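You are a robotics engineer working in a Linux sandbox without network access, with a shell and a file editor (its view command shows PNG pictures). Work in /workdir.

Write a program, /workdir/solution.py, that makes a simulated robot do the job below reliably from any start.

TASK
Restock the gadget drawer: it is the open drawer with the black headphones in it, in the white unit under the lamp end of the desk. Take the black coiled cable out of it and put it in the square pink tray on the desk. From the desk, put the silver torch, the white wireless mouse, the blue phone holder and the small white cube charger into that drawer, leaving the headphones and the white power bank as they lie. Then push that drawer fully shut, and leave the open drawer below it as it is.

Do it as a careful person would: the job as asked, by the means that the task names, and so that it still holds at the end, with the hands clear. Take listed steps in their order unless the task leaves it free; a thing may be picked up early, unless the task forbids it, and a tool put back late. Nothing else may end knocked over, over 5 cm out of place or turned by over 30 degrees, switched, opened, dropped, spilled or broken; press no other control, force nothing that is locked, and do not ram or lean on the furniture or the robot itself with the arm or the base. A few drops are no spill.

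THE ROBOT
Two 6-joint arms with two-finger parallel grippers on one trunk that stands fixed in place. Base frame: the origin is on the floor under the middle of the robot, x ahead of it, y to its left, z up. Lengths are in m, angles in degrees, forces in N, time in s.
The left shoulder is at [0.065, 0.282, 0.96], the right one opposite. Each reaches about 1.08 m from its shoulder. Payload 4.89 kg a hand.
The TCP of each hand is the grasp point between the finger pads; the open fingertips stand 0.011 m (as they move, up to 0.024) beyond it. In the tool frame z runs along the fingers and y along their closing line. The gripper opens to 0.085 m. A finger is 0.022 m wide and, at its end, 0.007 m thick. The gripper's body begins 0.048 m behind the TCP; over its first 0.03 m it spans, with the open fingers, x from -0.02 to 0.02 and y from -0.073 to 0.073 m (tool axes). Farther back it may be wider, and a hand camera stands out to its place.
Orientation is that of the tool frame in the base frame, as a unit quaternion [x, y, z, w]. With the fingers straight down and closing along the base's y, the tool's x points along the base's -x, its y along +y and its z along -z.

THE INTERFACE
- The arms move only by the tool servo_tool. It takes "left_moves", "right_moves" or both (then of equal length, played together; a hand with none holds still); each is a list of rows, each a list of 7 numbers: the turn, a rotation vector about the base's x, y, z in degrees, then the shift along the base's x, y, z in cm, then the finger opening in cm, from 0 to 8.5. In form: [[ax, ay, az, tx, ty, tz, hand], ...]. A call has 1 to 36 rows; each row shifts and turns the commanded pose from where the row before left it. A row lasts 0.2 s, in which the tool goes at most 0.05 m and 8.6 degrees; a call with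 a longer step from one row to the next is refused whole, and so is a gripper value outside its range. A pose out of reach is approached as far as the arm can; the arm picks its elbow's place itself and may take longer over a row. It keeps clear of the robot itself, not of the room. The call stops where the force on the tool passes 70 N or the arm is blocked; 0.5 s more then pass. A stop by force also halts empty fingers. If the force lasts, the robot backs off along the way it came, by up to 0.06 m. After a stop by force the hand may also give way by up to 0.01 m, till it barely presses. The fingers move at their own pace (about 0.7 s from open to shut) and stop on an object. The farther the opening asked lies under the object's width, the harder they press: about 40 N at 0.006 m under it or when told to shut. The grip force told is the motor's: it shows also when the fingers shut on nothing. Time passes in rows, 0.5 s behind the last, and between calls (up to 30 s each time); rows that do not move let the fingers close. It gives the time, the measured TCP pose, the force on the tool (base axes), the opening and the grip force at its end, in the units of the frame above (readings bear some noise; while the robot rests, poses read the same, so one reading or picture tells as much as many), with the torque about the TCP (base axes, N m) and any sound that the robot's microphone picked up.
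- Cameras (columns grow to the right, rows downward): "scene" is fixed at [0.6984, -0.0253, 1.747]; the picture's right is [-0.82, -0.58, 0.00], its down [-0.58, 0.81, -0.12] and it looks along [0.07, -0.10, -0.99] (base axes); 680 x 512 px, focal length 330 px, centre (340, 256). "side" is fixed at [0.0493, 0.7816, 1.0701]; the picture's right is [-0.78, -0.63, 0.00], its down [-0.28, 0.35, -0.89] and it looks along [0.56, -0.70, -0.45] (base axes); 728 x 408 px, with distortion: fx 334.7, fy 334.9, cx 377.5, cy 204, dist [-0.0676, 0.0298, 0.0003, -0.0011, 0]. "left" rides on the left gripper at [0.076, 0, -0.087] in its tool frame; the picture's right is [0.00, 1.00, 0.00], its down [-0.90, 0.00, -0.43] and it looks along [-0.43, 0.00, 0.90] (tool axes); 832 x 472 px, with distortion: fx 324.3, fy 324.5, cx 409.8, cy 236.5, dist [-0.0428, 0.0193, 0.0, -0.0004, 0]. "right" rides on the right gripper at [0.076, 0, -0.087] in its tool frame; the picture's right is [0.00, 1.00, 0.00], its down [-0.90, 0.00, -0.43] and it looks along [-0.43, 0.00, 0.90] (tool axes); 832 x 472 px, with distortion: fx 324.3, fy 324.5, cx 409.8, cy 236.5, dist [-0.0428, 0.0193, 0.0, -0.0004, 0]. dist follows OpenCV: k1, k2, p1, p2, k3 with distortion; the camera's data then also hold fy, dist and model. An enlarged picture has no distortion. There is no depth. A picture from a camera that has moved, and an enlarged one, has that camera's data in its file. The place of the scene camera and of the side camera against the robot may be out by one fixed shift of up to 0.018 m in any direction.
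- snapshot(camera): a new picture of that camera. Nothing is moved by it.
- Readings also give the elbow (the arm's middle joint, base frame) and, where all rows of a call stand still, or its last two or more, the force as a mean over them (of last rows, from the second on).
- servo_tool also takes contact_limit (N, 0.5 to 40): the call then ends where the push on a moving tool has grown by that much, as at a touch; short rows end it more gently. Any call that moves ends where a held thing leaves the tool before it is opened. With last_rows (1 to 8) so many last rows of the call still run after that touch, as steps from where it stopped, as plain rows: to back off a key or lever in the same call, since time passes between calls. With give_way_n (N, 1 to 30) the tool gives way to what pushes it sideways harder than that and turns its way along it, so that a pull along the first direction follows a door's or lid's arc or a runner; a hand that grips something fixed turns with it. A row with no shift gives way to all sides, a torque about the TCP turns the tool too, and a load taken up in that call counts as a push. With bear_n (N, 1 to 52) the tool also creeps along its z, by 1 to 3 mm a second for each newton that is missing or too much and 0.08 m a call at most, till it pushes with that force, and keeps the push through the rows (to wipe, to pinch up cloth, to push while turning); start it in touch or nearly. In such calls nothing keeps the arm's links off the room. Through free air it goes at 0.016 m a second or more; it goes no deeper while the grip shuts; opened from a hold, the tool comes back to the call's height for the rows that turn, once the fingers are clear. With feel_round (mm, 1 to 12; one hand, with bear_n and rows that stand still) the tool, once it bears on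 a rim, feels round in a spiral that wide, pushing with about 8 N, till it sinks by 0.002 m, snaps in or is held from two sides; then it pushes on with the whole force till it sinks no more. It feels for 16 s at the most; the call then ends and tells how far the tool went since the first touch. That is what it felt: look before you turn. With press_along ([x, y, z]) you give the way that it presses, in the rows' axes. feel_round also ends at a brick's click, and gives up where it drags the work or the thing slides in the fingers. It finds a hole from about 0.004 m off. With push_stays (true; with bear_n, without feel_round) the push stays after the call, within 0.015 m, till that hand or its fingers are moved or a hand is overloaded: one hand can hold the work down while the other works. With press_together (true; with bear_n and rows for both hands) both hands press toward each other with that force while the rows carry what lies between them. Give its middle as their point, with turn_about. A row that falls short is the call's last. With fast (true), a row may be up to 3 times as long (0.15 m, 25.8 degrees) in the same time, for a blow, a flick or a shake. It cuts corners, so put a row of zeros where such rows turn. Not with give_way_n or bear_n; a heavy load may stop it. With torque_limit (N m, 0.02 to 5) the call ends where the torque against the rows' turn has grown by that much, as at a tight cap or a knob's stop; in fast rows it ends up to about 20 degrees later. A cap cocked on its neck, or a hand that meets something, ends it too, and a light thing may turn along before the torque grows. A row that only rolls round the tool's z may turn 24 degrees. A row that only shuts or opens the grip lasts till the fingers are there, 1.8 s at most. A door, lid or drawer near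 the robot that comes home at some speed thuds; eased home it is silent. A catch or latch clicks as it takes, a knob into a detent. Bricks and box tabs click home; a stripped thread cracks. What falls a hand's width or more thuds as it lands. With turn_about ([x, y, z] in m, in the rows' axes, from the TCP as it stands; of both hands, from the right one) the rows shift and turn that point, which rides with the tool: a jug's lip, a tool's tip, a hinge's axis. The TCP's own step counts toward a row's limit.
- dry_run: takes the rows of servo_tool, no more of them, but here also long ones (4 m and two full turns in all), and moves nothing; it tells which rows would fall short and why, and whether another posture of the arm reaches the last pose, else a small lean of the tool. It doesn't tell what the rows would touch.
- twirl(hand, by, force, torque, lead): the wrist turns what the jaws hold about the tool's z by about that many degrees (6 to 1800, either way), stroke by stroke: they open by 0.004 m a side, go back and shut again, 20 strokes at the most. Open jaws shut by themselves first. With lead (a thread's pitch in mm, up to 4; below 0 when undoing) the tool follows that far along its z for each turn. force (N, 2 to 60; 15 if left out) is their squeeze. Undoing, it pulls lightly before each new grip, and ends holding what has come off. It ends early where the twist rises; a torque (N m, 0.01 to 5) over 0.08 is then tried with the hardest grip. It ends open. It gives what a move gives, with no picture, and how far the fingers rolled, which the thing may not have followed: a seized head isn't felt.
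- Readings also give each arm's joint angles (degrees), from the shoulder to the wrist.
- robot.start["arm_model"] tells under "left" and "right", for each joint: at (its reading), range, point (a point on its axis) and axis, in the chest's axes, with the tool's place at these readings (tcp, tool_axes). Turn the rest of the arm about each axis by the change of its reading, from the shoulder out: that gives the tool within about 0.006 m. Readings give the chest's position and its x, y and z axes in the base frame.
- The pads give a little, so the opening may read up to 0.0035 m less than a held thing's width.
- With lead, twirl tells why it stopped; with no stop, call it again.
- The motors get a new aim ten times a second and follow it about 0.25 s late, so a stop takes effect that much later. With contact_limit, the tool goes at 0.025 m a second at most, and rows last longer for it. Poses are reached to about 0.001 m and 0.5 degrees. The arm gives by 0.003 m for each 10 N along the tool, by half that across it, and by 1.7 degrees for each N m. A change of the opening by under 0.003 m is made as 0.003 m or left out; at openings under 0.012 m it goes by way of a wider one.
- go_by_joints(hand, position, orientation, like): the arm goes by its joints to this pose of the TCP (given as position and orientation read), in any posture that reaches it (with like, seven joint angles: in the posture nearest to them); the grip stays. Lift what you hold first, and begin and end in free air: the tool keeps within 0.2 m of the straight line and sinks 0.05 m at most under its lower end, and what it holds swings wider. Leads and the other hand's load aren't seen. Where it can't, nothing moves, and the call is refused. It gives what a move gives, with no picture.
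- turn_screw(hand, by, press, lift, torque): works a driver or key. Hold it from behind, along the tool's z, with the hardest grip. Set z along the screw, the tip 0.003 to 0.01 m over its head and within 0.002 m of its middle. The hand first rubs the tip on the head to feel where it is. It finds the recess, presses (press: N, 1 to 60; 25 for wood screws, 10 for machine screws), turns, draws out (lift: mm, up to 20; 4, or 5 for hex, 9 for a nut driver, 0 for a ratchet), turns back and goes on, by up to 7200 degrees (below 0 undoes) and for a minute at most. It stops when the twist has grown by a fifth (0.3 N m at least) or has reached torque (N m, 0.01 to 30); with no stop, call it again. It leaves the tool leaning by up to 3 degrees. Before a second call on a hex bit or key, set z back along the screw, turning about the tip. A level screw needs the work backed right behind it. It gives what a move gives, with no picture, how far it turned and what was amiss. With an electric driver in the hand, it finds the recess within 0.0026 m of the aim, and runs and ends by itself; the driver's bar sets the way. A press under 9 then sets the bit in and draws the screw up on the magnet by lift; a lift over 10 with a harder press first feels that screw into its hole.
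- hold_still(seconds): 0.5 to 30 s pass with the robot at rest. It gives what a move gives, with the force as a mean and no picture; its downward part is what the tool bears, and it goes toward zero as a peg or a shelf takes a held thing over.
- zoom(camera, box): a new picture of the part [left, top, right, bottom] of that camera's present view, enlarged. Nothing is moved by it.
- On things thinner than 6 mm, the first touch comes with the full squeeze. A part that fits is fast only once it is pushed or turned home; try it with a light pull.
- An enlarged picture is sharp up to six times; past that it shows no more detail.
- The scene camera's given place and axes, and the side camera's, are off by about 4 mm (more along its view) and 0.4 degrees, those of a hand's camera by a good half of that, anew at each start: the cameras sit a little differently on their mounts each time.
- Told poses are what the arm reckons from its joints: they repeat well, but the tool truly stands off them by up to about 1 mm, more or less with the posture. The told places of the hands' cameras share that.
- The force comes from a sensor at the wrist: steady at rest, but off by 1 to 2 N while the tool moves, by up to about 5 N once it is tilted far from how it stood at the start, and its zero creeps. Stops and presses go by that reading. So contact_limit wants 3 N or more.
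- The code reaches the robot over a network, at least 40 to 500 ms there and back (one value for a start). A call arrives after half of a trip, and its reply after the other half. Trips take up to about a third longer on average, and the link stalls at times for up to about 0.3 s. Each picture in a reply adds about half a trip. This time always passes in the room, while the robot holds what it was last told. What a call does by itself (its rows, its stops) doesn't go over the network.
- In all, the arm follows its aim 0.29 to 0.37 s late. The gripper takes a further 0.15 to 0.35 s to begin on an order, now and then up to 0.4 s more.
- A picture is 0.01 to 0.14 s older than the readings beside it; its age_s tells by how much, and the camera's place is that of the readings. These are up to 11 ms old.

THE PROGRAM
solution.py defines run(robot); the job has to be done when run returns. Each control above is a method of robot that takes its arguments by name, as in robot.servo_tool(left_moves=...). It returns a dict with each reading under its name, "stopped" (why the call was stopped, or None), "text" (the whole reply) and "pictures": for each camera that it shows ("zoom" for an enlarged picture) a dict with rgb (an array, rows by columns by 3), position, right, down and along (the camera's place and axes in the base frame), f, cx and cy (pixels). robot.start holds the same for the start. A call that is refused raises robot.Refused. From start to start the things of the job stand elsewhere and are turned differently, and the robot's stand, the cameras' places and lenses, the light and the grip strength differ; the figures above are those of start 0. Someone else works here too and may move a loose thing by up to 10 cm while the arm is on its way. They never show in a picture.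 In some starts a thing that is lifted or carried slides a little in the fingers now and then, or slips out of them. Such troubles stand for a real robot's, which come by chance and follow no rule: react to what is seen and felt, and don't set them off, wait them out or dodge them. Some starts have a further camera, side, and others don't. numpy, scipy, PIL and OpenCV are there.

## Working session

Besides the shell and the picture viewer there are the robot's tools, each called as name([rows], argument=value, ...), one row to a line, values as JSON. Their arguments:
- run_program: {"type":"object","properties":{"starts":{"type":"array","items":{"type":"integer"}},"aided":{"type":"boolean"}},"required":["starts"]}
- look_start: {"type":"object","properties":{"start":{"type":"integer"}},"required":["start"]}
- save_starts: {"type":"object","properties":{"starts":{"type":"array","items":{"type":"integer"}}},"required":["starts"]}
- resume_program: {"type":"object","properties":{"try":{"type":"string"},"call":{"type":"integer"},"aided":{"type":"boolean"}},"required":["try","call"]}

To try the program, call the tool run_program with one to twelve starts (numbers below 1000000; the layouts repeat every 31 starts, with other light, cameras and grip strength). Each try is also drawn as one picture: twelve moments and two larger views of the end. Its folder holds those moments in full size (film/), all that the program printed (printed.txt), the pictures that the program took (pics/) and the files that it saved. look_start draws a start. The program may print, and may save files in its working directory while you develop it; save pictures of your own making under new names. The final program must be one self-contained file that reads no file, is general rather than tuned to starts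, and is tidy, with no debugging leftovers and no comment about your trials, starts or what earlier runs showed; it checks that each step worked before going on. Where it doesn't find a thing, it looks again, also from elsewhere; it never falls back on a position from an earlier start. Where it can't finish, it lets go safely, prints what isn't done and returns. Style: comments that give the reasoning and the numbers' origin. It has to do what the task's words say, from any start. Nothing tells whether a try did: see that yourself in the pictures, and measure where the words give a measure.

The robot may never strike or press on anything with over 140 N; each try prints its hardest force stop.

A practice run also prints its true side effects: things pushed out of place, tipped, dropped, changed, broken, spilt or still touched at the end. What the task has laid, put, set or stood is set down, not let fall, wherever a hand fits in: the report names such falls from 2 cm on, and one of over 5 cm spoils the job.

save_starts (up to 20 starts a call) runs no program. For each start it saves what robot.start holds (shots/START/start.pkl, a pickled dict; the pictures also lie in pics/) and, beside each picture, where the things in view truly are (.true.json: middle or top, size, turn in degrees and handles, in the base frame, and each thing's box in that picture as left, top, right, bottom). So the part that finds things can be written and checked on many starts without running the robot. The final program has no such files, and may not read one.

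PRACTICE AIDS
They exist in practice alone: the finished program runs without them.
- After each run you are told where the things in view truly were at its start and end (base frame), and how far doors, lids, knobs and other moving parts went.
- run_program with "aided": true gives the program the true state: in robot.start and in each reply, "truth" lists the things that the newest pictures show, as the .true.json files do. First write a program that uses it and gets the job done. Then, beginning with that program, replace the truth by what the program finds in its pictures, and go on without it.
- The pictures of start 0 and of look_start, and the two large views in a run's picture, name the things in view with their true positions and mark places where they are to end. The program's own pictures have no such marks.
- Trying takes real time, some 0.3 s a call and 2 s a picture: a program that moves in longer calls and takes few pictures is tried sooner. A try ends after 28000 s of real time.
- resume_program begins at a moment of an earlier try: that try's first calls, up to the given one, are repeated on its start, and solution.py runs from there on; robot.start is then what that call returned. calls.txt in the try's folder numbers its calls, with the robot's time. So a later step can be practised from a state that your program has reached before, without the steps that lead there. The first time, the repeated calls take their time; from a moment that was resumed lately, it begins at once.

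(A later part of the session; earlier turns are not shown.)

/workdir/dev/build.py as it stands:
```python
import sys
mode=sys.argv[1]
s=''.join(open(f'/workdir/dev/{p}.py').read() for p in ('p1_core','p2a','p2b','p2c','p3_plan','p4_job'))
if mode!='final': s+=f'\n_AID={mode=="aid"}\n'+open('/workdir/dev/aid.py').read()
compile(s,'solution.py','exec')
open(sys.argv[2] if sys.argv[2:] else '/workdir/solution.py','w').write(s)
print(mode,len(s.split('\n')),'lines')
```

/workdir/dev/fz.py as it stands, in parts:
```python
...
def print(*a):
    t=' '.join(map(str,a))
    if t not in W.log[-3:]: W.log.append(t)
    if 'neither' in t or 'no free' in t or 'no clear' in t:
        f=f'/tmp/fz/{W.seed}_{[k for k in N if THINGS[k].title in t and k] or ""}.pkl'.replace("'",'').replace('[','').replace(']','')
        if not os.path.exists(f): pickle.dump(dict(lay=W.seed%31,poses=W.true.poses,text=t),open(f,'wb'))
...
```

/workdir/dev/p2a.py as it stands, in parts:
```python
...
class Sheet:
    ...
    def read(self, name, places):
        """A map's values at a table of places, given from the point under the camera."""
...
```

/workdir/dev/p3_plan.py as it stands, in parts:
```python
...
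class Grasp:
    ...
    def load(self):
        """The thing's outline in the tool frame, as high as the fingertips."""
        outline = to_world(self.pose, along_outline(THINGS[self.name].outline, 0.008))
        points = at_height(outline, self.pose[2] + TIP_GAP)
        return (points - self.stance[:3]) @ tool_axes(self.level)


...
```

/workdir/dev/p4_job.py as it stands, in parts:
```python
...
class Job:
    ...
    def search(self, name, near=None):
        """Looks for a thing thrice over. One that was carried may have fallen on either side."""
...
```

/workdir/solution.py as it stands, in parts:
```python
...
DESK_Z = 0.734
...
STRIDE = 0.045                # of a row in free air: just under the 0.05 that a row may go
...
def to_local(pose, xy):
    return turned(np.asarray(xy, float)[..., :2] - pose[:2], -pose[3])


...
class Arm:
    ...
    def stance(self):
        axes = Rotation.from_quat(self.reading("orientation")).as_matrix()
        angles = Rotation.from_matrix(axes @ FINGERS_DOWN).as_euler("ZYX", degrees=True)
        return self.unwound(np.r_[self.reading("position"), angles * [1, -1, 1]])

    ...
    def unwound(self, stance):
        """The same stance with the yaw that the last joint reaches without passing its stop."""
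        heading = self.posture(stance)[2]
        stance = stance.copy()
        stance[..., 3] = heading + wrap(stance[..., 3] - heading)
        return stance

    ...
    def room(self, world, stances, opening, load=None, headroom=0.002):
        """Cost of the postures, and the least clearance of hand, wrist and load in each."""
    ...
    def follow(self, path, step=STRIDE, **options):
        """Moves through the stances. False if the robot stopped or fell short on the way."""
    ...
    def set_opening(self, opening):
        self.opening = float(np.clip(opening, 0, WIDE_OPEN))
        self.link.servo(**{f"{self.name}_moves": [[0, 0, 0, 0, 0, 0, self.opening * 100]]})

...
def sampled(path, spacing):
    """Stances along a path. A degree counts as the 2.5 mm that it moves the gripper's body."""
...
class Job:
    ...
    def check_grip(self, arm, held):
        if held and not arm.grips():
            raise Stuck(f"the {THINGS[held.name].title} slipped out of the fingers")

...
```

```bash
cd /workdir; cat dev/ds.py | tail -22; python3 - <<'E'
import pickle
L=pickle.load(open('/workdir/runs/027_start114/log.pkl','rb'))
import glob
F=sorted(glob.glob('/workdir/runs/027_start114/pics/*.png'))
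for l in L:
    if l['n']>100 and l['n']<190 or l['n']<45 and l['n']>30:
        T=l['truth']; print(l['n'],l['arm'],l['chain'][:2],l['stance'][:3].round(2),{k[:10]:(v['centre'],v['yaw']) for k,v in T.items() if k in('headphones','white wireless mouse')})
E
```

```text
"""dataset access: looks of a run, with picture files"""
import pickle, glob, os, re, numpy as np, json, cv2
def looks(run):
    run=run if run.startswith('/') else '/workdir/runs/'+run
    L=pickle.load(open(run+'/log.pkl','rb'))
    F=[f for f in sorted(glob.glob(run+'/pics/*.png'),key=lambda f:int(os.path.basename(f).split('_')[0])) if not os.path.basename(f).startswith('000')]
    assert len(F)>=len(L),(run,len(F),len(L))
    for l,f in zip(L,F):
        l['file']=f; l['kind']=l['chain'][1] if l['chain'][0]=='views_from' else l['chain'][0]; l['run']=os.path.basename(run)
    return L
def picture(f):
    c=json.load(open(f.replace('.png','.json')))
    c['rgb']=cv2.imread(f)[...,::-1].copy()
    return c
if __name__=='__main__':
    import sys; from mont import mont
    out,cols,w,kinds=sys.argv[1],int(sys.argv[2]),int(sys.argv[3]),sys.argv[4].split(',')
    L=[l for r in sys.argv[5:] for l in looks(r) if l['kind'] in kinds or f"{l['kind']}:{l['name']}" in kinds or str(l['n']) in kinds]
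    mont([l['file'] for l in L],out,cols,w,[f"{l['run'][4:]} {l['n']} {l['kind']} {l['name'] or ''}" for l in L])
31 left ['views_from', 'survey_drawer'] [0.58 0.2  0.72] {'white wire': ([0.89, -0.343, 0.751], -119.0), 'headphones': ([0.7, 0.2, 0.324], -90.0)}
34 left ['views_from', 'survey_drawer'] [0.56 0.2  0.55] {'white wire': ([0.89, -0.343, 0.751], -119.0), 'headphones': ([0.7, 0.2, 0.324], -90.0)}
37 left ['look_again', 'approach'] [0.47 0.21 0.42] {'white wire': ([0.89, -0.343, 0.751], -119.0), 'headphones': ([0.7, 0.2, 0.324], -90.0)}
39 left ['approach', 'g'] [0.46 0.24 0.35] {'white wire': ([0.89, -0.343, 0.751], -119.0), 'headphones': ([0.7, 0.2, 0.324], -90.0)}
104 right ['lay', 'bring'] [0.82 0.05 0.81] {'white wire': ([0.815, 0.057, 0.806], 99.0)}
110 right ['release', '_rel'] [0.81 0.05 0.88] {'white wire': ([0.815, 0.057, 0.751], 99.0)}
115 left ['look_again', 'approach'] [0.82 0.05 0.88] {'white wire': ([0.815, 0.057, 0.751], 99.0)}
117 left ['approach', 'g'] [0.82 0.05 0.81] {'white wire': ([0.815, 0.057, 0.751], 99.0)}
126 left ['views_from', 'survey_drawer'] [0.58 0.2  0.72] {'white wire': ([0.623, 0.234, 0.303], -20.0), 'headphones': ([0.688, 0.231, 0.324], -103.0)}
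129 left ['views_from', 'survey_drawer'] [0.56 0.2  0.55] {'white wire': ([0.623, 0.234, 0.303], -20.0), 'headphones': ([0.688, 0.231, 0.324], -103.0)}
132 left ['views_from', 'survey_desk'] [0.79 0.25 1.02] {'white wire': ([0.623, 0.234, 0.303], -20.0)}
135 left ['views_from', 'survey_desk'] [0.79 0.03 1.02] {'white wire': ([0.623, 0.234, 0.303], -20.0)}
138 left ['views_from', 'survey_desk'] [ 0.76 -0.16  1.02] {'white wire': ([0.623, 0.234, 0.303], -20.0)}
143 right ['views_from', 'survey_desk'] [ 0.79 -0.1   1.02] {'white wire': ([0.623, 0.234, 0.303], -20.0)}
146 right ['views_from', 'survey_desk'] [ 0.79 -0.35  1.02] {'white wire': ([0.623, 0.234, 0.303], -20.0)}
149 right ['views_from', 'survey_desk'] [ 0.79 -0.57  1.02] {'white wire': ([0.623, 0.234, 0.303], -20.0)}
154 left ['views_from', 'survey_drawer'] [0.58 0.26 0.72] {'white wire': ([0.623, 0.234, 0.303], -20.0), 'headphones': ([0.688, 0.231, 0.324], -103.0)}
157 left ['views_from', 'survey_drawer'] [0.56 0.26 0.55] {'white wire': ([0.623, 0.234, 0.303], -20.0), 'headphones': ([0.688, 0.231, 0.324], -103.0)}
160 left ['views_from', 'survey_desk'] [0.86 0.25 1.02] {'white wire': ([0.623, 0.234, 0.303], -20.0)}
163 left ['views_from', 'survey_desk'] [0.85 0.03 1.02] {'white wire': ([0.623, 0.234, 0.303], -20.0)}
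166 left ['views_from', 'survey_desk'] [ 0.75 -0.1   1.02] {'white wire': ([0.623, 0.234, 0.303], -20.0)}
171 right ['views_from', 'survey_desk'] [ 0.86 -0.1   1.02] {'white wire': ([0.623, 0.234, 0.303], -20.0)}
174 right ['views_from', 'survey_desk'] [ 0.86 -0.35  1.02] {'white wire': ([0.623, 0.234, 0.303], -20.0)}
177 right ['views_from', 'survey_desk'] [ 0.86 -0.57  1.02] {'white wire': ([0.623, 0.234, 0.303], -20.0)}
182 left ['views_from', 'survey_drawer'] [0.58 0.14 0.72] {'white wire': ([0.623, 0.234, 0.303], -20.0), 'headphones': ([0.688, 0.231, 0.324], -103.0)}
185 left ['views_from', 'survey_drawer'] [0.56 0.14 0.55] {'white wire': ([0.623, 0.234, 0.303], -20.0), 'headphones': ([0.688, 0.231, 0.324], -103.0)}
188 left ['views_from', 'follow_leads'] [0.67 0.31 0.43] {'white wire': ([0.623, 0.234, 0.303], -20.0), 'headphones': ([0.688, 0.231, 0.324], -103.0)}
```

```bash
cd /workdir/dev; python3 ds.py /workdir/v/a.png 2 640 34,129 027_start114; cat /tmp/fzA.txt /tmp/fzB.txt | cut -c1-200 | grep -v "moved\|^      slip" | head -70
```

```text
46 OK 144 calls 16s
      Trouble: the left hand has no clear way
      left: {} desk [0.69 0.2 ]
50 OK 123 calls 13s
      Trouble: neither arm can take the small white cube charger where it lies
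      left: {} desk [0.74 0.3 ]
52 FAIL 138 calls 16s
      Trouble: neither arm can take the small white cube charger where it lies
      Not done: the small white cube charger is not in the drawer; the drawer is not shut
      left: {'charger': [0.318, -0.232, 0.734, -164.437]} desk [0.74 0.2 ]
53 FAIL 182 calls 61s
      Trouble: neither arm can take the silver torch where it lies
      Trouble: the left hand has no clear way
      REACH left [  0.974   0.149   0.875 -58.876   6.808   5.62 ]
      Trouble: the left hand was stopped on its way
      Trouble: neither arm can take the silver torch where it lies
      Not done: the silver torch is not in the drawer; the drawer is not shut
      left: {'torch': [0.277, -0.105, 0.734, -145.273]} desk [0.74 0.25]
54 OK 130 calls 12s
      Trouble: the white wireless mouse is not seen twice in one place
      left: {} desk [0.69 0.3 ]
62 OK 130 calls 18s
      Trouble: neither arm can take the blue phone holder where it lies
      Not done: the blue phone holder fell into the drawer and was not laid anew
      left: {} desk [0.74 0.25]
63 FAIL 163 calls 34s
      Trouble: neither arm can take the white wireless mouse where it lies
      Not done: the white wireless mouse is not in the drawer; the drawer is not shut
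      left: {'mouse': [0.251, -0.299, 0.734, 91.34]} desk [0.74 0.2 ]
131 OK 134 calls 13s
      drag charger [-0.01  -0.017]
      left: {} desk [0.74 0.25]
146 OK 134 calls 17s
      Trouble: neither arm can take the small white cube charger where it lies
      Not done: the small white cube charger fell into the drawer and was not laid anew
      left: {} desk [0.74 0.25]
149 OK 135 calls 11s
      REACH left [   0.85     0.006    0.895 -149.978    6.679   -0.245]
      Trouble: the left hand was stopped on its way
      left: {} desk [0.74 0.3 ]
150 OK 126 calls 19s
      Trouble: neither arm can take the small white cube charger where it lies
      Not done: the small white cube charger fell into the drawer and was not laid anew
      left: {} desk [0.69 0.2 ]
151 OK 135 calls 14s
      drag mouse [-0.034 -0.009]
      BUMP left [ 0.462  0.245  0.378 89.728 34.868  0.234] open 0.071 at [0.477 0.103 0.406] top 0.412 balls [23 52]
      left: {} desk [0.74 0.25]
161 OK 185 calls 22s
      drag torch [ 0.043 -0.025]
      left: {} desk [0.69 0.3 ]
167 OK 119 calls 14s
      Trouble: neither arm can take the small white cube charger where it lies
      Not done: the small white cube charger fell into the drawer and was not laid anew
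      left: {} desk [0.69 0.2 ]
169 OK 112 calls 16s
      drag torch [0.  0.1]
      left: {} desk [0.69 0.3 ]
171 OK 154 calls 18s
      Trouble: neither arm can take the silver torch where it lies
      left: {} desk [0.74 0.3 ]
```

View /workdir/v/a.png

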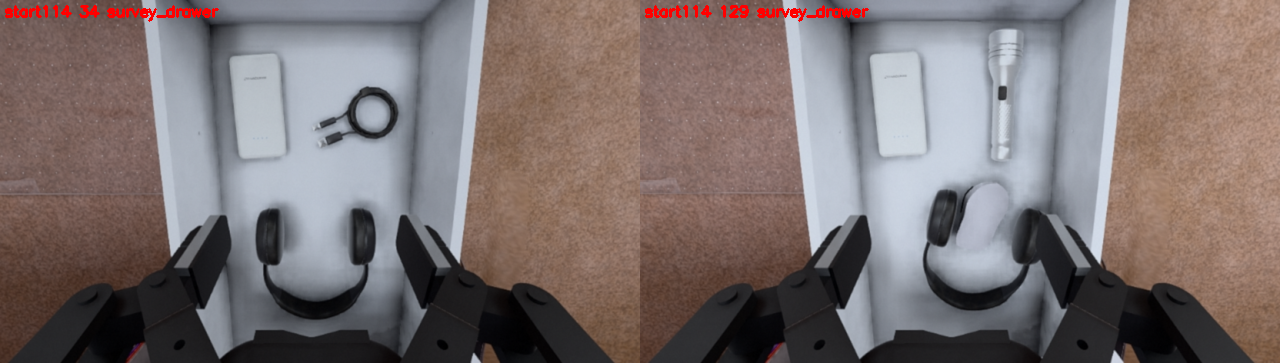

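```bash
cd /workdir; python3 - <<'E'
import glob,re,os
for r in sorted(glob.glob('runs/0*/trace.txt')):
    T=open(r).read().split('\n')
    for k,l in enumerate(T):
        if 'slipped out' in l:
            p=[x for x in T[max(0,k-3):k] if ' at [' in x]
            m=re.search(r'(left|right) at (\[.*?\])',p[-1]) if p else None
            nx=[re.sub(r'\s+',' ',x) for x in T[k+1:k+12] if 'note' in x and 'ok' in x][:1]
            print(r[5:-10],l[13:-27],m.group(2) if m else '',nx[0][6:70] if nx else 'NOT FOUND','|',T[-2][:12])
E
```

```text
011_start12 eless mouse slipped out o [0.73, -0.0343, 0.8149] NOT FOUND | The drawer i
012_start17 eless mouse slipped out o [0.7729, -0.2332, 0.8168] NOT FOUND | The drawer i
012_start18 rch slipped out o [0.8317, 0.1425, 0.8159] NOT FOUND | Not done: th
012_start18 eless mouse slipped out o [0.7899, -0.3938, 0.8087] NOT FOUND | Not done: th
012_start20 rch slipped out o [0.7902, 0.0393, 0.8119] NOT FOUND | The drawer i
012_start20 eless mouse slipped out o [0.7589, -0.0452, 0.8145] NOT FOUND | The drawer i
012_start21 eless mouse slipped out o [0.8921, -0.3381, 0.8058] NOT FOUND | The drawer i
014_start18 white wireless mouse [0.7968, 0.089, 0.7883] survey mouse [ 0.797 0.088 0.734 112.347] 0.69 ok err [ 1.5 -1.  | The drawer i
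014_start25 black coiled cable [0.4223, 0.3462, 0.3475] survey cable [ 0.421 0.374 0.287 22.452] 0.67 ok err [1.1 0.4 0. | Trouble: the
014_start25 silver torch [0.8779, -0.0639, 0.8178] NOT FOUND | Trouble: the
014_start28 white wireless mouse [0.8067, -0.235, 0.7982] survey mouse [ 0.815 -0.252 0.734 271.742] 0.69 ok err [ 0.6 -1. | The drawer i
015_start1 white wireless mouse  survey mouse [ 0.579 0.18 0.287 88.772] 0.66 ok err [-0.5 -1.5 0 | The drawer i
015_start1 white wireless mouse [0.5732, 0.1809, 0.4507] survey mouse [ 0.577 0.172 0.287 82.596] 0.65 ok err [-0.5 -1. 0 | The drawer i
017_start42 small white cube charger [0.8091, 0.1419, 0.7918] survey charger [ 0.838 0.127 0.734 102.304] 0.64 ok err [ 0.5 -2 | The drawer i
019_start75 white wireless mouse [0.8843, -0.1111, 0.815] survey mouse [ 0.866 -0.168 0.734 48.28 ] 0.64 ok err [ 0.5 -2.  | The drawer i
021_start92 silver torch [0.4681, 0.3159, 0.3456] survey torch [ 0.469 0.316 0.287 179.322] 0.61 ok err [-2. -2.5  | The drawer i
021_start92 white wireless mouse [0.8812, -0.2127, 0.8153] survey mouse [ 0.909 -0.284 0.734 181.013] 0.52 ok err [-0.5 0.  | The drawer i
022_start77 white wireless mouse [0.7525, 0.075, 0.8146] survey mouse [ 0.804 0.026 0.734 90.797] 0.64 ok err [ 1.8 0.6 0 | The drawer i
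025_start89 silver torch [0.8099, -0.3865, 0.7918] survey torch [ 0.81 -0.382 0.734 342.369] 0.54 ok err [1.5 0.5 0 | The drawer i
026_start100 white wireless mouse [0.7986, -0.1142, 0.8153] inspect mouse [ 0.816 -0.188 0.734 273.286] 0.58 ok err [ 5. -3. | The drawer i
026_start103 white wireless mouse [0.8254, -0.2931, 0.7847] survey mouse [ 0.822 -0.294 0.734 168.727] 0.70 ok err [ 0.7 0.5 | The drawer i
026_start104 white wireless mouse [0.869, -0.2305, 0.7972] survey mouse [ 0.884 -0.246 0.734 167.698] 0.60 ok err [-1. 0.5  | The drawer i
027_start110 silver torch [0.8846, -0.3912, 0.8146] survey torch [ 0.874 -0.448 0.734 332.471] 0.58 ok err [-2.7 -1. | The drawer i
027_start113 silver torch [0.7534, 0.1004, 0.8151] survey torch [ 0.775 0.052 0.734 -1.98 ] 0.57 ok err [-1.5 0. 0. | The drawer i
027_start114 white wireless mouse [0.5929, 0.1886, 0.815] update holder [ 0.765 -0.005 0.734 134.624] 0.83 ok err [-0.5 0. | Not done: th
```

```bash
cd /workdir; python3 - <<'E'
import pickle
L=pickle.load(open('/workdir/runs/027_start114/log.pkl','rb'))
for l in L:
    if l['n'] in(115,129): print(l['truth']['white wireless mouse']); print(l['truth'].get('headphones'))
E
cat > dev/drop.py <<'E'


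# ---- dev only: let things fall on purpose on the way into the drawer, to practise the recovery
_move0 = Job.move; _dropped = {}
def _move(self, arm, path, held=None, step=STRIDE):
    if held and held.name in _DROP and len(path) > 2 and arm.stance[2] > DESK_Z > path[-1][2] and held.name not in _dropped:
        rng = _dropped.setdefault('rng', np.random.default_rng(int(self.link.robot.start['pictures']['left']['rgb'].sum())))
        _dropped[held.name] = True
        if rng.random() < _CHANCE:
            S = sampled([arm.stance] + [arm.unwound(p) for p in path], 0.004)
            ok = np.flatnonzero((to_local(self.room.desk, S)[:, 0] < -0.02) & (S[:, 2] > 0.6))
            k = ok[int(rng.random() ** 1.5 * len(ok))]
            ends = [int(np.argmin(np.linalg.norm((S - arm.unwound(p))[:, :3], axis=1))) for p in path]
            arm.follow([p for p, e in zip(path, ends) if e < k] + [S[k]], step)
            arm.set_opening(held.width + 0.015)
            print('  DROP', held.name, to_local(self.room.desk, S[k]).round(3), S[k][2].round(3))
            self.check_grip(arm, held)
    return _move0(self, arm, path, held, step)
Job.move = _move
E
cat > dev/bdrop.sh <<'E'
python3 /workdir/dev/build.py log; echo "_DROP=$1; _CHANCE=$2" >> /workdir/solution.py; cat /workdir/dev/drop.py >> /workdir/solution.py; python3 -m py_compile /workdir/solution.py
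E
bash dev/bdrop.sh GADGETS 0.55
```

```text
{'name': 'white wireless mouse', 'centre': [0.815, 0.057, 0.751], 'size': [0.107, 0.063, 0.035], 'yaw': 99.0, 'tilt': 0, 'foot_top_z': [0.734, 0.769]}
None
{'name': 'white wireless mouse', 'centre': [0.623, 0.234, 0.303], 'size': [0.107, 0.063, 0.035], 'yaw': -20.0, 'tilt': 163, 'foot_top_z': [0.273, 0.334]}
{'name': 'headphones', 'centre': [0.688, 0.231, 0.324], 'size': [0.165, 0.183, 0.073], 'yaw': -103.0, 'tilt': 0, 'foot_top_z': [0.287, 0.36], 'handles': [[0.77, 0.211, 0.304]]}
log 2143 lines
```

run_program(starts=[0,1,2,3,4,5,6,8,9,11], aided=true)

```text
start 0: the program ran to its end; ended at 582 s after 364 calls; force stops 0; side effects: desk mouse was dropped, not set down; cube charger was dropped, not set down; white wireless mouse was let fall 37 cm into its place; small white charger was let fall 32 cm into its place; picture: runs/028_start0/film.png
truly, at the start (base frame, m): coiled cable middle [0.413, 0.305, 0.294], turned -104.0 degrees; pink tray top [0.875, -0.07, 0.737], turned -90.0 degrees; torch middle [0.834, -0.46, 0.756], turned 18.0 degrees; inside of the left unit middle drawer top [0.625, 0.25, 0.287], turned -90.0 degrees; white wireless mouse middle [0.976, -0.226, 0.751], turned 101.0 degrees; blue phone holder middle [0.863, 0.039, 0.745], turned 4.0 degrees; small white charger middle [0.949, 0.114, 0.747], turned 153.0 degrees; left unit middle drawer middle [0.608, 0.25, 0.331], slid to 0.41 (shut 0.0, open 0.42); sticky notes middle [0.84, 0.33, 0.739], turned -82.0 degrees; lid middle [0.99, 0.36, 0.944], turned -90.0 degrees; marker pen middle [0.87, 0.19, 0.743], turned -20.0 degrees; water bottle middle [0.99, 0.36, 0.84], turned -90.0 degrees; pink tray middle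 [0.875, -0.07, 0.749], turned -90.0 degrees; mug middle [1.05, 0.25, 0.781], turned 50.0 degrees
truly, at the end (base frame, m): coiled cable middle [0.867, -0.072, 0.745], turned 36.0 degrees; pink tray top [0.875, -0.07, 0.737], turned -90.0 degrees; torch middle [0.468, 0.305, 0.309], turned 14.0 degrees; inside of the left unit middle drawer top [0.625, 0.25, 0.287], turned -90.0 degrees; white wireless mouse middle [0.409, 0.346, 0.303], turned -4.0 degrees; blue phone holder middle [0.464, 0.251, 0.298], turned -1.0 degrees; small white charger middle [0.574, 0.19, 0.3], turned 180.0 degrees; left unit middle drawer middle [0.608, 0.25, 0.331], slid to 0.4096 (shut 0.0, open 0.42)
truly, parts that move: left unit middle drawer slides from 0 (shut) to 420 (open) mm: 410 at the start, 409.6 to 410 on the way, 409.6 at the end; wireless mouse scroll wheel turns from 0 (shut) to 360 (open) degrees: 0 at the start, -2 to 0 on the way, -2 at the end; tester key slides from 0 (shut) to 2 (open) mm: -0 at the start, -0 to -0 on the way, -0 at the end; battery charger switch slides from 0 (shut) to 12 (open) mm: 0 at the start, 0 to 0 on the way, 0 at the end; left unit second drawer slides from 0 (shut) to 420 (open) mm: 401.3 at the start, 401.3 to 401.3 on the way, 401.3 at the end; waste bin bail turns from 0 (shut) to 120 (open) degrees: -0 at the start, -0 to -0 on the way, -0 at the end; left unit top drawer slides from 0 (shut) to 420 (open) mm: 0 at the start, 0 to 0 on the way, -0 at the end; left unit fourth drawer slides from 0 (shut) to 420 (open) mm: 0 at the start, 0 to 0 on the way, 0 at the end
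Trouble: the white wireless mouse slipped out of the fingers
Trouble: the white wireless mouse was not found
Trouble: the small white cube charger slipped out of the fingers
Trouble: the white wireless mouse was not found
Not done: the white wireless mouse is not in the drawer; the drawer is not shut

start 1: the program ran to its end; ended at 432 s after 213 calls; force stops 0; side effects: none; picture: runs/028_start1/film.png
truly, at the start (base frame, m): coiled cable middle [0.431, 0.217, 0.294], turned -11.0 degrees; pink tray top [0.875, -0.12, 0.737], turned -90.0 degrees; torch middle [0.797, -0.379, 0.756], turned 150.0 degrees; inside of the left unit middle drawer top [0.625, 0.2, 0.287], turned -90.0 degrees; white wireless mouse middle [0.791, -0.256, 0.751], turned 174.0 degrees; blue phone holder middle [0.779, 0.037, 0.745], turned -169.0 degrees; small white charger middle [0.764, -0.096, 0.747], turned 179.0 degrees; left unit middle drawer middle [0.608, 0.2, 0.331], slid to 0.41 (shut 0.0, open 0.42); wireless mouse scroll wheel middle [0.764, -0.253, 0.756], turned to 0.0 degrees (shut 0.0, open 360.0); sticky notes middle [0.84, 0.28, 0.739], turned -82.0 degrees; pink tray middle [0.875, -0.12, 0.749], turned -90.0 degrees; marker pen middle [0.87, 0.14, 0.743], turned -20.0 degrees
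truly, at the end (base frame, m): coiled cable middle [0.881, -0.122, 0.745], turned 143.0 degrees; pink tray top [0.875, -0.12, 0.737], turned -90.0 degrees; torch middle [0.905, 0.264, 0.309], turned 180.0 degrees; white wireless mouse middle [1.006, 0.201, 0.304], turned 179.0 degrees; blue phone holder middle [0.884, 0.199, 0.298], turned 91.0 degrees; small white charger middle [0.993, 0.127, 0.3], turned -180.0 degrees; left unit middle drawer middle [1.018, 0.2, 0.331], slid to -0.0 (shut 0.0, open 0.42)
truly, parts that move: left unit middle drawer slides from 0 (shut) to 420 (open) mm: 410 at the start, -0 to 410 on the way, -0 at the end; wireless mouse scroll wheel turns from 0 (shut) to 360 (open) degrees: 0 at the start, 0 to 0 on the way, 0 at the end; tester key slides from 0 (shut) to 2 (open) mm: -0 at the start, -0 to -0 on the way, -0 at the end; battery charger switch slides from 0 (shut) to 12 (open) mm: 0 at the start, 0 to 0 on the way, 0 at the end; left unit second drawer slides from 0 (shut) to 420 (open) mm: 401.3 at the start, 401.3 to 401.3 on the way, 401.3 at the end; lavalier microphone box lid turns from 0 (shut) to 170 (open) degrees: -0 at the start, -0 to -0 on the way, -0 at the end; waste bin bail turns from 0 (shut) to 120 (open) degrees: -0 at the start, -0 to -0 on the way, -0 at the end; left unit top drawer slides from 0 (shut) to 420 (open) mm: 0 at the start, 0 to 0 on the way, 0 at the end
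Trouble: the silver torch slipped out of the fingers
The drawer is restocked and shut.

start 2: the program ran to its end; ended at 387 s after 207 calls; force stops 0; side effects: torch was dropped, not set down; torch was let fall 48 cm into its place; picture: runs/028_start2/film.png
truly, at the start (base frame, m): coiled cable middle [0.419, 0.314, 0.294], turned -140.0 degrees; pink tray top [0.775, -0.07, 0.737], turned -90.0 degrees; torch middle [0.718, -0.43, 0.756], turned -156.0 degrees; inside of the left unit middle drawer top [0.525, 0.25, 0.287], turned -90.0 degrees; white wireless mouse middle [0.715, -0.2, 0.751], turned -90.0 degrees; blue phone holder middle [0.695, 0.041, 0.745], turned -95.0 degrees; small white charger middle [0.898, -0.019, 0.747], turned 24.0 degrees; left unit middle drawer middle [0.508, 0.25, 0.331], slid to 0.41 (shut 0.0, open 0.42); wireless mouse scroll wheel middle [0.715, -0.227, 0.756], turned to 0.0 degrees (shut 0.0, open 360.0); sticky notes middle [0.74, 0.33, 0.739], turned -82.0 degrees; lid middle [0.89, 0.36, 0.944], turned -90.0 degrees; marker pen middle [0.77, 0.19, 0.743], turned -20.0 degrees; pink tray middle [0.775, -0.07, 0.749], turned -90.0 degrees; water bottle middle [0.89, 0.36, 0.84], turned -90.0 degrees; mug middle [0.95, 0.25, 0.781], turned 50.0 degrees
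truly, at the end (base frame, m): coiled cable middle [0.778, -0.069, 0.745], turned 150.0 degrees; pink tray top [0.775, -0.07, 0.737], turned -90.0 degrees; torch middle [0.783, 0.369, 0.303], turned 1.0 degrees; white wireless mouse middle [0.894, 0.249, 0.304], turned -1.0 degrees; blue phone holder middle [0.781, 0.255, 0.298], turned -90.0 degrees; small white charger middle [0.9, 0.138, 0.3], turned -90.0 degrees; left unit middle drawer middle [0.918, 0.25, 0.331], slid to -0.0 (shut 0.0, open 0.42); sticky notes middle [0.74, 0.33, 0.739], turned -82.0 degrees
truly, parts that move: left unit middle drawer slides from 0 (shut) to 420 (open) mm: 410 at the start, -0 to 410 on the way, -0 at the end; wireless mouse scroll wheel turns from 0 (shut) to 360 (open) degrees: 0 at the start, 0 to 0 on the way, 0 at the end; tester key slides from 0 (shut) to 2 (open) mm: -0 at the start, -0 to -0 on the way, -0 at the end; battery charger switch slides from 0 (shut) to 12 (open) mm: 0 at the start, 0 to 0 on the way, 0 at the end; watch band box lid turns from 0 (shut) to 170 (open) degrees: -0 at the start, -0 to -0 on the way, -0 at the end; left unit second drawer slides from 0 (shut) to 420 (open) mm: 401.3 at the start, 401.3 to 401.3 on the way, 401.3 at the end; left unit top drawer slides from 0 (shut) to 420 (open) mm: 0 at the start, 0 to 0 on the way, 0 at the end; waste bin bail turns from 0 (shut) to 120 (open) degrees: -0 at the start, -0 to -0 on the way, -0 at the end
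Trouble: the silver torch slipped out of the fingers
Trouble: neither arm can take the silver torch where it lies
Trouble: neither arm can take the silver torch where it lies
Trouble: neither arm can take the silver torch where it lies
Trouble: neither arm can take the silver torch where it lies
Trouble: neither arm can take the silver torch where it lies
Trouble: neither arm can take the silver torch where it lies
Trouble: neither arm can take the silver torch where it lies
Trouble: neither arm can take the silver torch where it lies
Not done: the silver torch fell into the drawer and was not laid anew

start 3: the program ran to its end; ended at 709 s after 385 calls; force stops 0; side effects: desk mouse was dropped, not set down; blue holder was dropped, not set down; white wireless mouse was let fall 50 cm into its place; blue phone holder was let fall 30 cm into its place; picture: runs/028_start3/film.png
truly, at the start (base frame, m): coiled cable middle [0.48, 0.39, 0.294], turned 152.0 degrees; pink tray top [0.825, -0.02, 0.737], turned -90.0 degrees; torch middle [0.766, -0.235, 0.756], turned 104.0 degrees; inside of the left unit middle drawer top [0.575, 0.3, 0.287], turned -90.0 degrees; white wireless mouse middle [0.907, -0.341, 0.751], turned -74.0 degrees; blue phone holder middle [0.733, 0.123, 0.745], turned 131.0 degrees; small white charger middle [0.94, -0.046, 0.747], turned 51.0 degrees; left unit middle drawer middle [0.558, 0.3, 0.331], slid to 0.41 (shut 0.0, open 0.42); pink tray middle [0.825, -0.02, 0.749], turned -90.0 degrees; sticky notes middle [0.79, 0.38, 0.739], turned -82.0 degrees
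truly, at the end (base frame, m): coiled cable middle [0.816, -0.037, 0.745], turned -8.0 degrees; pink tray top [0.825, -0.02, 0.737], turned -90.0 degrees; torch middle [0.413, 0.368, 0.309], turned -1.0 degrees; inside of the left unit middle drawer top [0.576, 0.3, 0.287], turned -90.0 degrees; white wireless mouse middle [0.513, 0.204, 0.306], turned 45.0 degrees; blue phone holder middle [0.414, 0.303, 0.298], turned -90.0 degrees; small white charger middle [0.535, 0.288, 0.3], turned 90.0 degrees; left unit middle drawer middle [0.558, 0.3, 0.331], slid to 0.4095 (shut 0.0, open 0.42)
truly, parts that move: left unit middle drawer slides from 0 (shut) to 420 (open) mm: 410 at the start, 409.5 to 410 on the way, 409.5 at the end; wireless mouse scroll wheel turns from 0 (shut) to 360 (open) degrees: 0 at the start, -9.9 to 0 on the way, -9.9 at the end; tester key slides from 0 (shut) to 2 (open) mm: -0 at the start, -0 to -0 on the way, -0 at the end; battery charger switch slides from 0 (shut) to 12 (open) mm: 0 at the start, 0 to 0 on the way, 0 at the end; left unit second drawer slides from 0 (shut) to 420 (open) mm: 401.3 at the start, 401.3 to 401.3 on the way, 401.3 at the end; lavalier microphone box lid turns from 0 (shut) to 170 (open) degrees: -0 at the start, -0 to -0 on the way, -0 at the end; waste bin bail turns from 0 (shut) to 120 (open) degrees: -0 at the start, -0 to -0 on the way, -0 at the end; left unit top drawer slides from 0 (shut) to 420 (open) mm: 0 at the start, 0 to 0 on the way, 0 at the end
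Trouble: the white wireless mouse slipped out of the fingers
Trouble: the white wireless mouse was not found
Trouble: the blue phone holder slipped out of the fingers
Trouble: the small white cube charger slipped out of the fingers
Trouble: the white wireless mouse was not found
Not done: the white wireless mouse is not in the drawer; the drawer is not shut

start 4: the program ran to its end; ended at 1211 s after 833 calls; force stops 0; side effects: desk mouse was dropped, not set down; blue holder was dropped, not set down; cube charger was dropped, not set down; torch was dropped, not set down; torch was let fall 29 cm into its place; white wireless mouse was let fall 50 cm into its place; picture: runs/028_start4/film.png
truly, at the start (base frame, m): coiled cable middle [0.521, 0.337, 0.294], turned -91.0 degrees; pink tray top [0.875, -0.07, 0.737], turned -90.0 degrees; torch middle [0.899, -0.464, 0.756], turned 129.0 degrees; inside of the left unit middle drawer top [0.625, 0.25, 0.287], turned -90.0 degrees; white wireless mouse middle [0.793, -0.297, 0.751], turned 75.0 degrees; blue phone holder middle [0.811, 0.105, 0.745], turned -123.0 degrees; small white charger middle [0.947, 0.064, 0.747], turned -171.0 degrees; left unit middle drawer middle [0.608, 0.25, 0.331], slid to 0.41 (shut 0.0, open 0.42); wireless mouse scroll wheel middle [0.8, -0.271, 0.756], turned to 0.0 degrees (shut 0.0, open 360.0); sticky notes middle [0.84, 0.33, 0.739], turned -82.0 degrees; lid middle [0.99, 0.36, 0.944], turned -90.0 degrees; marker pen middle [0.87, 0.19, 0.743], turned -20.0 degrees; pink tray middle [0.875, -0.07, 0.749], turned -90.0 degrees; water bottle middle [0.99, 0.36, 0.84], turned -90.0 degrees; mug middle [1.05, 0.25, 0.781], turned 50.0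 degrees
truly, at the end (base frame, m): coiled cable middle [0.878, -0.065, 0.745], turned 154.0 degrees; pink tray top [0.875, -0.07, 0.737], turned -90.0 degrees; torch middle [0.462, 0.326, 0.309], turned -167.0 degrees; inside of the left unit middle drawer top [0.625, 0.25, 0.287], turned -90.0 degrees; white wireless mouse middle [0.446, 0.273, 0.303], turned -148.0 degrees; blue phone holder middle [0.631, 0.138, 0.298], turned 19.0 degrees; small white charger middle [0.796, 0.141, 0.301], turned -177.0 degrees; left unit middle drawer middle [0.608, 0.25, 0.331], slid to 0.4101 (shut 0.0, open 0.42)
truly, parts that move: left unit middle drawer slides from 0 (shut) to 420 (open) mm: 410 at the start, 410 to 410.4 on the way, 410.1 at the end; wireless mouse scroll wheel turns from 0 (shut) to 360 (open) degrees: 0 at the start, -52.8 to 0 on the way, -52.8 at the end; tester key slides from 0 (shut) to 2 (open) mm: -0 at the start, -0 to -0 on the way, -0 at the end; battery charger switch slides from 0 (shut) to 12 (open) mm: 0 at the start, 0 to 0 on the way, 0 at the end; left unit second drawer slides from 0 (shut) to 420 (open) mm: 401.3 at the start, 401.3 to 401.3 on the way, 401.3 at the end; waste bin bail turns from 0 (shut) to 120 (open) degrees: -0 at the start, -0 to -0 on the way, -0 at the end; left unit top drawer slides from 0 (shut) to 420 (open) mm: 0 at the start, 0 to 0 on the way, 0 at the end; left unit fourth drawer slides from 0 (shut) to 420 (open) mm: 0 at the start, 0 to 0 on the way, 0 at the end
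Trouble: the silver torch slipped out of the fingers
Trouble: the white wireless mouse slipped out of the fingers
Trouble: the white wireless mouse was not found
Trouble: the blue phone holder slipped out of the fingers
Trouble: neither arm can take the blue phone holder where it lies
Trouble: neither arm can take the blue phone holder where it lies
Trouble: neither arm can take the blue phone holder where it lies
Trouble: neither arm can take the blue phone holder where it lies
Trouble: the small white cube charger slipped out of the fingers
Trouble: the small white cube charger was not found
Trouble: the white wireless mouse was not found
Trouble: neither arm can take the blue phone holder where it lies
Trouble: neither arm can take the blue phone holder where it lies
Trouble: neither arm can take the blue phone holder where it lies
Trouble: neither arm can take the blue phone holder where it lies
Trouble: neither arm can take the small white cube charger where it lies
Trouble: neither arm can take the small white cube charger where it lies
Trouble: the fingers did not close on the small white cube charger as they should
Trouble: neither arm can take the small white cube charger where it lies
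Trouble: the small white cube charger was not found
Not done: the white wireless mouse is not in the drawer; the blue phone holder fell into the drawer and was not laid anew; the small white cube charger is not in the drawer; the drawer is not shut

start 5: the program ran to its end; ended at 583 s after 360 calls; force stops 0; side effects: desk mouse was dropped, not set down; cube charger was dropped, not set down; torch was dropped, not set down; torch was let fall 37 cm into its place; white wireless mouse was let fall 45 cm into its place; small white charger was let fall 37 cm into its place; picture: runs/028_start5/film.png
truly, at the start (base frame, m): coiled cable middle [0.418, 0.279, 0.294], turned 5.0 degrees; pink tray top [0.825, -0.12, 0.737], turned -90.0 degrees; torch middle [0.824, -0.438, 0.756], turned -38.0 degrees; inside of the left unit middle drawer top [0.575, 0.2, 0.287], turned -90.0 degrees; white wireless mouse middle [0.765, -0.25, 0.751], turned -90.0 degrees; blue phone holder middle [0.742, -0.004, 0.745], turned -151.0 degrees; small white charger middle [0.868, 0.003, 0.747], turned 166.0 degrees; left unit middle drawer middle [0.558, 0.2, 0.331], slid to 0.41 (shut 0.0, open 0.42); wireless mouse scroll wheel middle [0.765, -0.277, 0.756], turned to 0.0 degrees (shut 0.0, open 360.0); sticky notes middle [0.79, 0.28, 0.739], turned -82.0 degrees; marker pen middle [0.82, 0.14, 0.743], turned -20.0 degrees; pink tray middle [0.825, -0.12, 0.749], turned -90.0 degrees; lid middle [0.94, 0.31, 0.944], turned -90.0 degrees; water bottle middle [0.94, 0.31, 0.84], turned -90.0 degrees
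truly, at the end (base frame, m): coiled cable middle [0.83, -0.13, 0.745], turned -162.0 degrees; torch middle [0.416, 0.258, 0.302], turned -178.0 degrees; inside of the left unit middle drawer top [0.575, 0.2, 0.287], turned -90.0 degrees; white wireless mouse middle [0.526, 0.109, 0.304], turned 67.0 degrees; blue phone holder middle [0.414, 0.199, 0.298], turned -179.0 degrees; small white charger middle [0.541, 0.186, 0.3], turned 0.0 degrees; left unit middle drawer middle [0.558, 0.2, 0.331], slid to 0.4098 (shut 0.0, open 0.42)
truly, parts that move: left unit middle drawer slides from 0 (shut) to 420 (open) mm: 410 at the start, 409.8 to 410.2 on the way, 409.8 at the end; wireless mouse scroll wheel turns from 0 (shut) to 360 (open) degrees: 0 at the start, -57.5 to 0 on the way, -57.5 at the end; tester key slides from 0 (shut) to 2 (open) mm: -0 at the start, -0 to -0 on the way, -0 at the end; battery charger switch slides from 0 (shut) to 12 (open) mm: 0 at the start, 0 to 0 on the way, 0 at the end; watch band box lid turns from 0 (shut) to 170 (open) degrees: -0 at the start, -0 to -0 on the way, -0 at the end; left unit second drawer slides from 0 (shut) to 420 (open) mm: 401.3 at the start, 401.3 to 401.3 on the way, 401.3 at the end; left unit top drawer slides from 0 (shut) to 420 (open) mm: 0 at the start, 0 to 0 on the way, 0 at the end; left unit fourth drawer slides from 0 (shut) to 420 (open) mm: 0 at the start, 0 to 0 on the way, 0 at the end
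Trouble: the silver torch slipped out of the fingers
Trouble: the white wireless mouse slipped out of the fingers
Trouble: the white wireless mouse was not found
Trouble: the small white cube charger slipped out of the fingers
Trouble: the white wireless mouse was not found
Not done: the white wireless mouse is not in the drawer; the drawer is not shut

start 6: the program ran to its end; ended at 798 s after 502 calls; force stops 0; side effects: blue holder was dropped, not set down; desk mouse was dropped, not set down; white wireless mouse was let fall 45 cm into its place; blue phone holder was let fall 47 cm into its place; picture: runs/028_start6/film.png
truly, at the start (base frame, m): coiled cable middle [0.467, 0.357, 0.294], turned 42.0 degrees; pink tray top [0.825, -0.02, 0.737], turned -90.0 degrees; torch middle [0.934, -0.193, 0.756], turned -96.0 degrees; inside of the left unit middle drawer top [0.575, 0.3, 0.287], turned -90.0 degrees; white wireless mouse middle [0.765, -0.15, 0.751], turned -90.0 degrees; blue phone holder middle [0.78, 0.141, 0.745], turned 4.0 degrees; small white charger middle [0.956, 0.095, 0.747], turned -2.0 degrees; left unit middle drawer middle [0.558, 0.3, 0.331], slid to 0.41 (shut 0.0, open 0.42); wireless mouse scroll wheel middle [0.765, -0.177, 0.756], turned to 0.0 degrees (shut 0.0, open 360.0); sticky notes middle [0.79, 0.38, 0.739], turned -82.0 degrees; lid middle [0.94, 0.41, 0.944], turned -90.0 degrees; pink tray middle [0.825, -0.02, 0.749], turned -90.0 degrees; water bottle middle [0.94, 0.41, 0.84], turned -90.0 degrees; marker pen middle [0.82, 0.24, 0.743], turned -20.0 degrees
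truly, at the end (base frame, m): coiled cable middle [0.821, -0.017, 0.745], turned -38.0 degrees; pink tray top [0.825, -0.02, 0.737], turned -90.0 degrees; torch middle [0.43, 0.366, 0.309], turned -171.0 degrees; inside of the left unit middle drawer top [0.575, 0.3, 0.287], turned -90.0 degrees; white wireless mouse middle [0.499, 0.31, 0.303], turned -104.0 degrees; blue phone holder middle [0.711, 0.184, 0.298], turned 93.0 degrees; small white charger middle [0.528, 0.236, 0.3], turned 0.0 degrees; left unit middle drawer middle [0.558, 0.3, 0.331], slid to 0.41 (shut 0.0, open 0.42)
truly, parts that move: left unit middle drawer slides from 0 (shut) to 420 (open) mm: 410 at the start, 410 to 410.3 on the way, 410 at the end; wireless mouse scroll wheel turns from 0 (shut) to 360 (open) degrees: 0 at the start, -93.2 to 0 on the way, -93.2 at the end; tester key slides from 0 (shut) to 2 (open) mm: -0 at the start, -0 to -0 on the way, -0 at the end; battery charger switch slides from 0 (shut) to 12 (open) mm: 0 at the start, 0 to 0 on the way, 0 at the end; left unit top drawer slides from 0 (shut) to 420 (open) mm: 0 at the start, 0 to 0 on the way, -0 at the end; watch band box lid turns from 0 (shut) to 170 (open) degrees: -0 at the start, -0 to -0 on the way, -0 at the end; left unit second drawer slides from 0 (shut) to 420 (open) mm: 401.3 at the start, 401.3 to 401.3 on the way, 401.3 at the end; laptop lid turns from 0 (shut) to 125 (open) degrees: 108.1 at the start, 108.1 to 108.1 on the way, 108.1 at the end
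Trouble: the white wireless mouse slipped out of the fingers
Trouble: the white wireless mouse was not found
Trouble: the blue phone holder slipped out of the fingers
Trouble: the blue phone holder was not found
Trouble: the white wireless mouse was not found
Trouble: the blue phone holder was not found
Not done: the white wireless mouse is not in the drawer; the blue phone holder is not in the drawer; the drawer is not shut

start 8: the program ran to its end; ended at 461 s after 236 calls; force stops 0; side effects: blue holder was dropped, not set down; cube charger was dropped, not set down; blue phone holder was let fall 45 cm into its place; small white charger was let fall 47 cm into its place; picture: runs/028_start8/film.png
truly, at the start (base frame, m): coiled cable middle [0.435, 0.343, 0.294], turned -29.0 degrees; pink tray top [0.825, -0.07, 0.737], turned -90.0 degrees; torch middle [0.757, -0.493, 0.756], turned 151.0 degrees; inside of the left unit middle drawer top [0.575, 0.25, 0.287], turned -90.0 degrees; white wireless mouse middle [0.881, -0.32, 0.751], turned 144.0 degrees; blue phone holder middle [0.788, 0.054, 0.745], turned 87.0 degrees; small white charger middle [0.858, 0.12, 0.747], turned 89.0 degrees; left unit middle drawer middle [0.558, 0.25, 0.331], slid to 0.41 (shut 0.0, open 0.42); sticky notes middle [0.79, 0.33, 0.739], turned -82.0 degrees; lid middle [0.94, 0.36, 0.944], turned -90.0 degrees; water bottle middle [0.94, 0.36, 0.84], turned -90.0 degrees; marker pen middle [0.82, 0.19, 0.743], turned -20.0 degrees; pink tray middle [0.825, -0.07, 0.749], turned -90.0 degrees; wireless mouse scroll wheel middle [0.859, -0.304, 0.756], turned to 0.0 degrees (shut 0.0, open 360.0); mug middle [1.0, 0.25, 0.781], turned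 50.0 degrees
truly, at the end (base frame, m): coiled cable middle [0.829, -0.07, 0.745], turned 148.0 degrees; pink tray top [0.825, -0.07, 0.737], turned -90.0 degrees; torch middle [0.865, 0.313, 0.309], turned 179.0 degrees; white wireless mouse middle [0.953, 0.237, 0.304], turned 0.0 degrees; blue phone holder middle [1.039, 0.231, 0.298], turned -133.0 degrees; small white charger middle [0.857, 0.248, 0.3], turned -90.0 degrees; left unit middle drawer middle [0.968, 0.25, 0.331], slid to -0.0 (shut 0.0, open 0.42)
truly, parts that move: left unit middle drawer slides from 0 (shut) to 420 (open) mm: 410 at the start, -0 to 410 on the way, -0 at the end; wireless mouse scroll wheel turns from 0 (shut) to 360 (open) degrees: 0 at the start, 0 to 0 on the way, -0 at the end; tester key slides from 0 (shut) to 2 (open) mm: -0 at the start, -0 to -0 on the way, -0 at the end; battery charger switch slides from 0 (shut) to 12 (open) mm: 0 at the start, 0 to 0 on the way, 0 at the end; left unit second drawer slides from 0 (shut) to 420 (open) mm: 401.3 at the start, 401.3 to 401.3 on the way, 401.3 at the end; lavalier microphone box lid turns from 0 (shut) to 170 (open) degrees: -0 at the start, -0 to -0 on the way, -0 at the end; waste bin bail turns from 0 (shut) to 120 (open) degrees: -0 at the start, -0 to -0 on the way, -0 at the end; left unit top drawer slides from 0 (shut) to 420 (open) mm: 0 at the start, 0 to 0 on the way, 0 at the end
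Trouble: the blue phone holder slipped out of the fingers
Trouble: neither arm can take the blue phone holder where it lies
Trouble: neither arm can take the blue phone holder where it lies
Trouble: neither arm can take the blue phone holder where it lies
Trouble: neither arm can take the blue phone holder where it lies
Trouble: the small white cube charger slipped out of the fingers
Trouble: neither arm can take the blue phone holder where it lies
Trouble: neither arm can take the blue phone holder where it lies
Trouble: neither arm can take the blue phone holder where it lies
Trouble: neither arm can take the blue phone holder where it lies
Not done: the blue phone holder fell into the drawer and was not laid anew

start 9: the program ran to its end; ended at 734 s after 391 calls; force stops 0; side effects: desk mouse was dropped, not set down; torch was dropped, not set down; torch was let fall 48 cm into its place; white wireless mouse was let fall 41 cm into its place; picture: runs/028_start9/film.png
truly, at the start (base frame, m): coiled cable middle [0.491, 0.274, 0.294], turned -108.0 degrees; pink tray top [0.875, -0.12, 0.737], turned -90.0 degrees; torch middle [0.857, -0.478, 0.756], turned -118.0 degrees; inside of the left unit middle drawer top [0.625, 0.2, 0.287], turned -90.0 degrees; white wireless mouse middle [0.899, -0.316, 0.751], turned 34.0 degrees; blue phone holder middle [0.877, 0.06, 0.745], turned -178.0 degrees; small white charger middle [0.995, -0.148, 0.747], turned -105.0 degrees; left unit middle drawer middle [0.608, 0.2, 0.331], slid to 0.41 (shut 0.0, open 0.42); sticky notes middle [0.84, 0.28, 0.739], turned -82.0 degrees; lid middle [0.99, 0.31, 0.944], turned -90.0 degrees; pink tray middle [0.875, -0.12, 0.749], turned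 -90.0 degrees; wireless mouse scroll wheel middle [0.921, -0.301, 0.756], turned to 0.0 degrees (shut 0.0, open 360.0); marker pen middle [0.87, 0.14, 0.743], turned -20.0 degrees; water bottle middle [0.99, 0.31, 0.84], turned -90.0 degrees
truly, at the end (base frame, m): coiled cable middle [0.88, -0.119, 0.745], turned 149.0 degrees; pink tray top [0.875, -0.12, 0.737], turned -90.0 degrees; torch middle [0.464, 0.265, 0.308], turned -2.0 degrees; inside of the left unit middle drawer top [0.626, 0.2, 0.287], turned -90.0 degrees; white wireless mouse middle [0.389, 0.145, 0.311], turned -92.0 degrees; blue phone holder middle [0.464, 0.203, 0.298], turned 90.0 degrees; small white charger middle [0.573, 0.139, 0.3], turned 180.0 degrees; left unit middle drawer middle [0.609, 0.2, 0.331], slid to 0.4091 (shut 0.0, open 0.42)
truly, parts that move: left unit middle drawer slides from 0 (shut) to 420 (open) mm: 410 at the start, 409.1 to 410 on the way, 409.1 at the end; wireless mouse scroll wheel turns from 0 (shut) to 360 (open) degrees: 0 at the start, -3.6 to 0 on the way, -3.6 at the end; tester key slides from 0 (shut) to 2 (open) mm: -0 at the start, -0 to -0 on the way, -0 at the end; battery charger switch slides from 0 (shut) to 12 (open) mm: 0 at the start, 0 to 0 on the way, 0 at the end; left unit second drawer slides from 0 (shut) to 420 (open) mm: 401.3 at the start, 401.3 to 401.3 on the way, 401.3 at the end; lavalier microphone box lid turns from 0 (shut) to 170 (open) degrees: -0 at the start, -0 to -0 on the way, -0 at the end; waste bin bail turns from 0 (shut) to 120 (open) degrees: -0 at the start, -0 to -0 on the way, -0 at the end; left unit top drawer slides from 0 (shut) to 420 (open) mm: 0 at the start, 0 to 0 on the way, 0 at the end
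Trouble: the silver torch slipped out of the fingers
Trouble: the white wireless mouse slipped out of the fingers
Trouble: the white wireless mouse was not found
Trouble: the white wireless mouse was not found
Not done: the white wireless mouse is not in the drawer; the drawer is not shut

start 11: the program ran to its end; ended at 390 s after 189 calls; force stops 0; side effects: none; picture: runs/028_start11/film.png
truly, at the start (base frame, m): coiled cable middle [0.423, 0.296, 0.294], turned -134.0 degrees; pink tray top [0.875, -0.07, 0.737], turned -90.0 degrees; torch middle [0.852, -0.404, 0.756], turned -64.0 degrees; inside of the left unit middle drawer top [0.625, 0.25, 0.287], turned -90.0 degrees; white wireless mouse middle [0.907, -0.248, 0.751], turned 160.0 degrees; blue phone holder middle [0.778, 0.097, 0.745], turned -159.0 degrees; small white charger middle [0.859, 0.112, 0.747], turned 48.0 degrees; left unit middle drawer middle [0.608, 0.25, 0.331], slid to 0.41 (shut 0.0, open 0.42); sticky notes middle [0.84, 0.33, 0.739], turned -82.0 degrees; lid middle [0.99, 0.36, 0.944], turned -90.0 degrees; wireless mouse scroll wheel middle [0.882, -0.239, 0.756], turned to 0.0 degrees (shut 0.0, open 360.0); pink tray middle [0.875, -0.07, 0.749], turned -90.0 degrees; water bottle middle [0.99, 0.36, 0.84], turned -90.0 degrees; marker pen middle [0.87, 0.19, 0.743], turned -20.0 degrees
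truly, at the end (base frame, m): coiled cable middle [0.867, -0.071, 0.745], turned -32.0 degrees; torch middle [0.883, 0.318, 0.309], turned 0.0 degrees; white wireless mouse middle [1.003, 0.257, 0.304], turned 0.0 degrees; blue phone holder middle [0.877, 0.256, 0.298], turned 90.0 degrees; small white charger middle [0.997, 0.143, 0.3], turned -90.0 degrees; left unit middle drawer middle [1.018, 0.25, 0.331], slid to -0.0 (shut 0.0, open 0.42)
truly, parts that move: left unit middle drawer slides from 0 (shut) to 420 (open) mm: 410 at the start, -0 to 410 on the way, -0 at the end; wireless mouse scroll wheel turns from 0 (shut) to 360 (open) degrees: 0 at the start, 0 to 0 on the way, 0 at the end; tester key slides from 0 (shut) to 2 (open) mm: -0 at the start, -0 to -0 on the way, -0 at the end; battery charger switch slides from 0 (shut) to 12 (open) mm: 0 at the start, 0 to 0 on the way, 0 at the end; left unit second drawer slides from 0 (shut) to 420 (open) mm: 401.3 at the start, 401.3 to 401.3 on the way, 401.3 at the end; lavalier microphone box lid turns from 0 (shut) to 170 (open) degrees: -0 at the start, -0 to -0 on the way, -0 at the end; left unit top drawer slides from 0 (shut) to 420 (open) mm: 0 at the start, 0 to 0 on the way, 0 at the end; left unit fourth drawer slides from 0 (shut) to 420 (open) mm: 0 at the start, 0 to 0 on the way, 0 at the end
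The drawer is restocked and shut.
```

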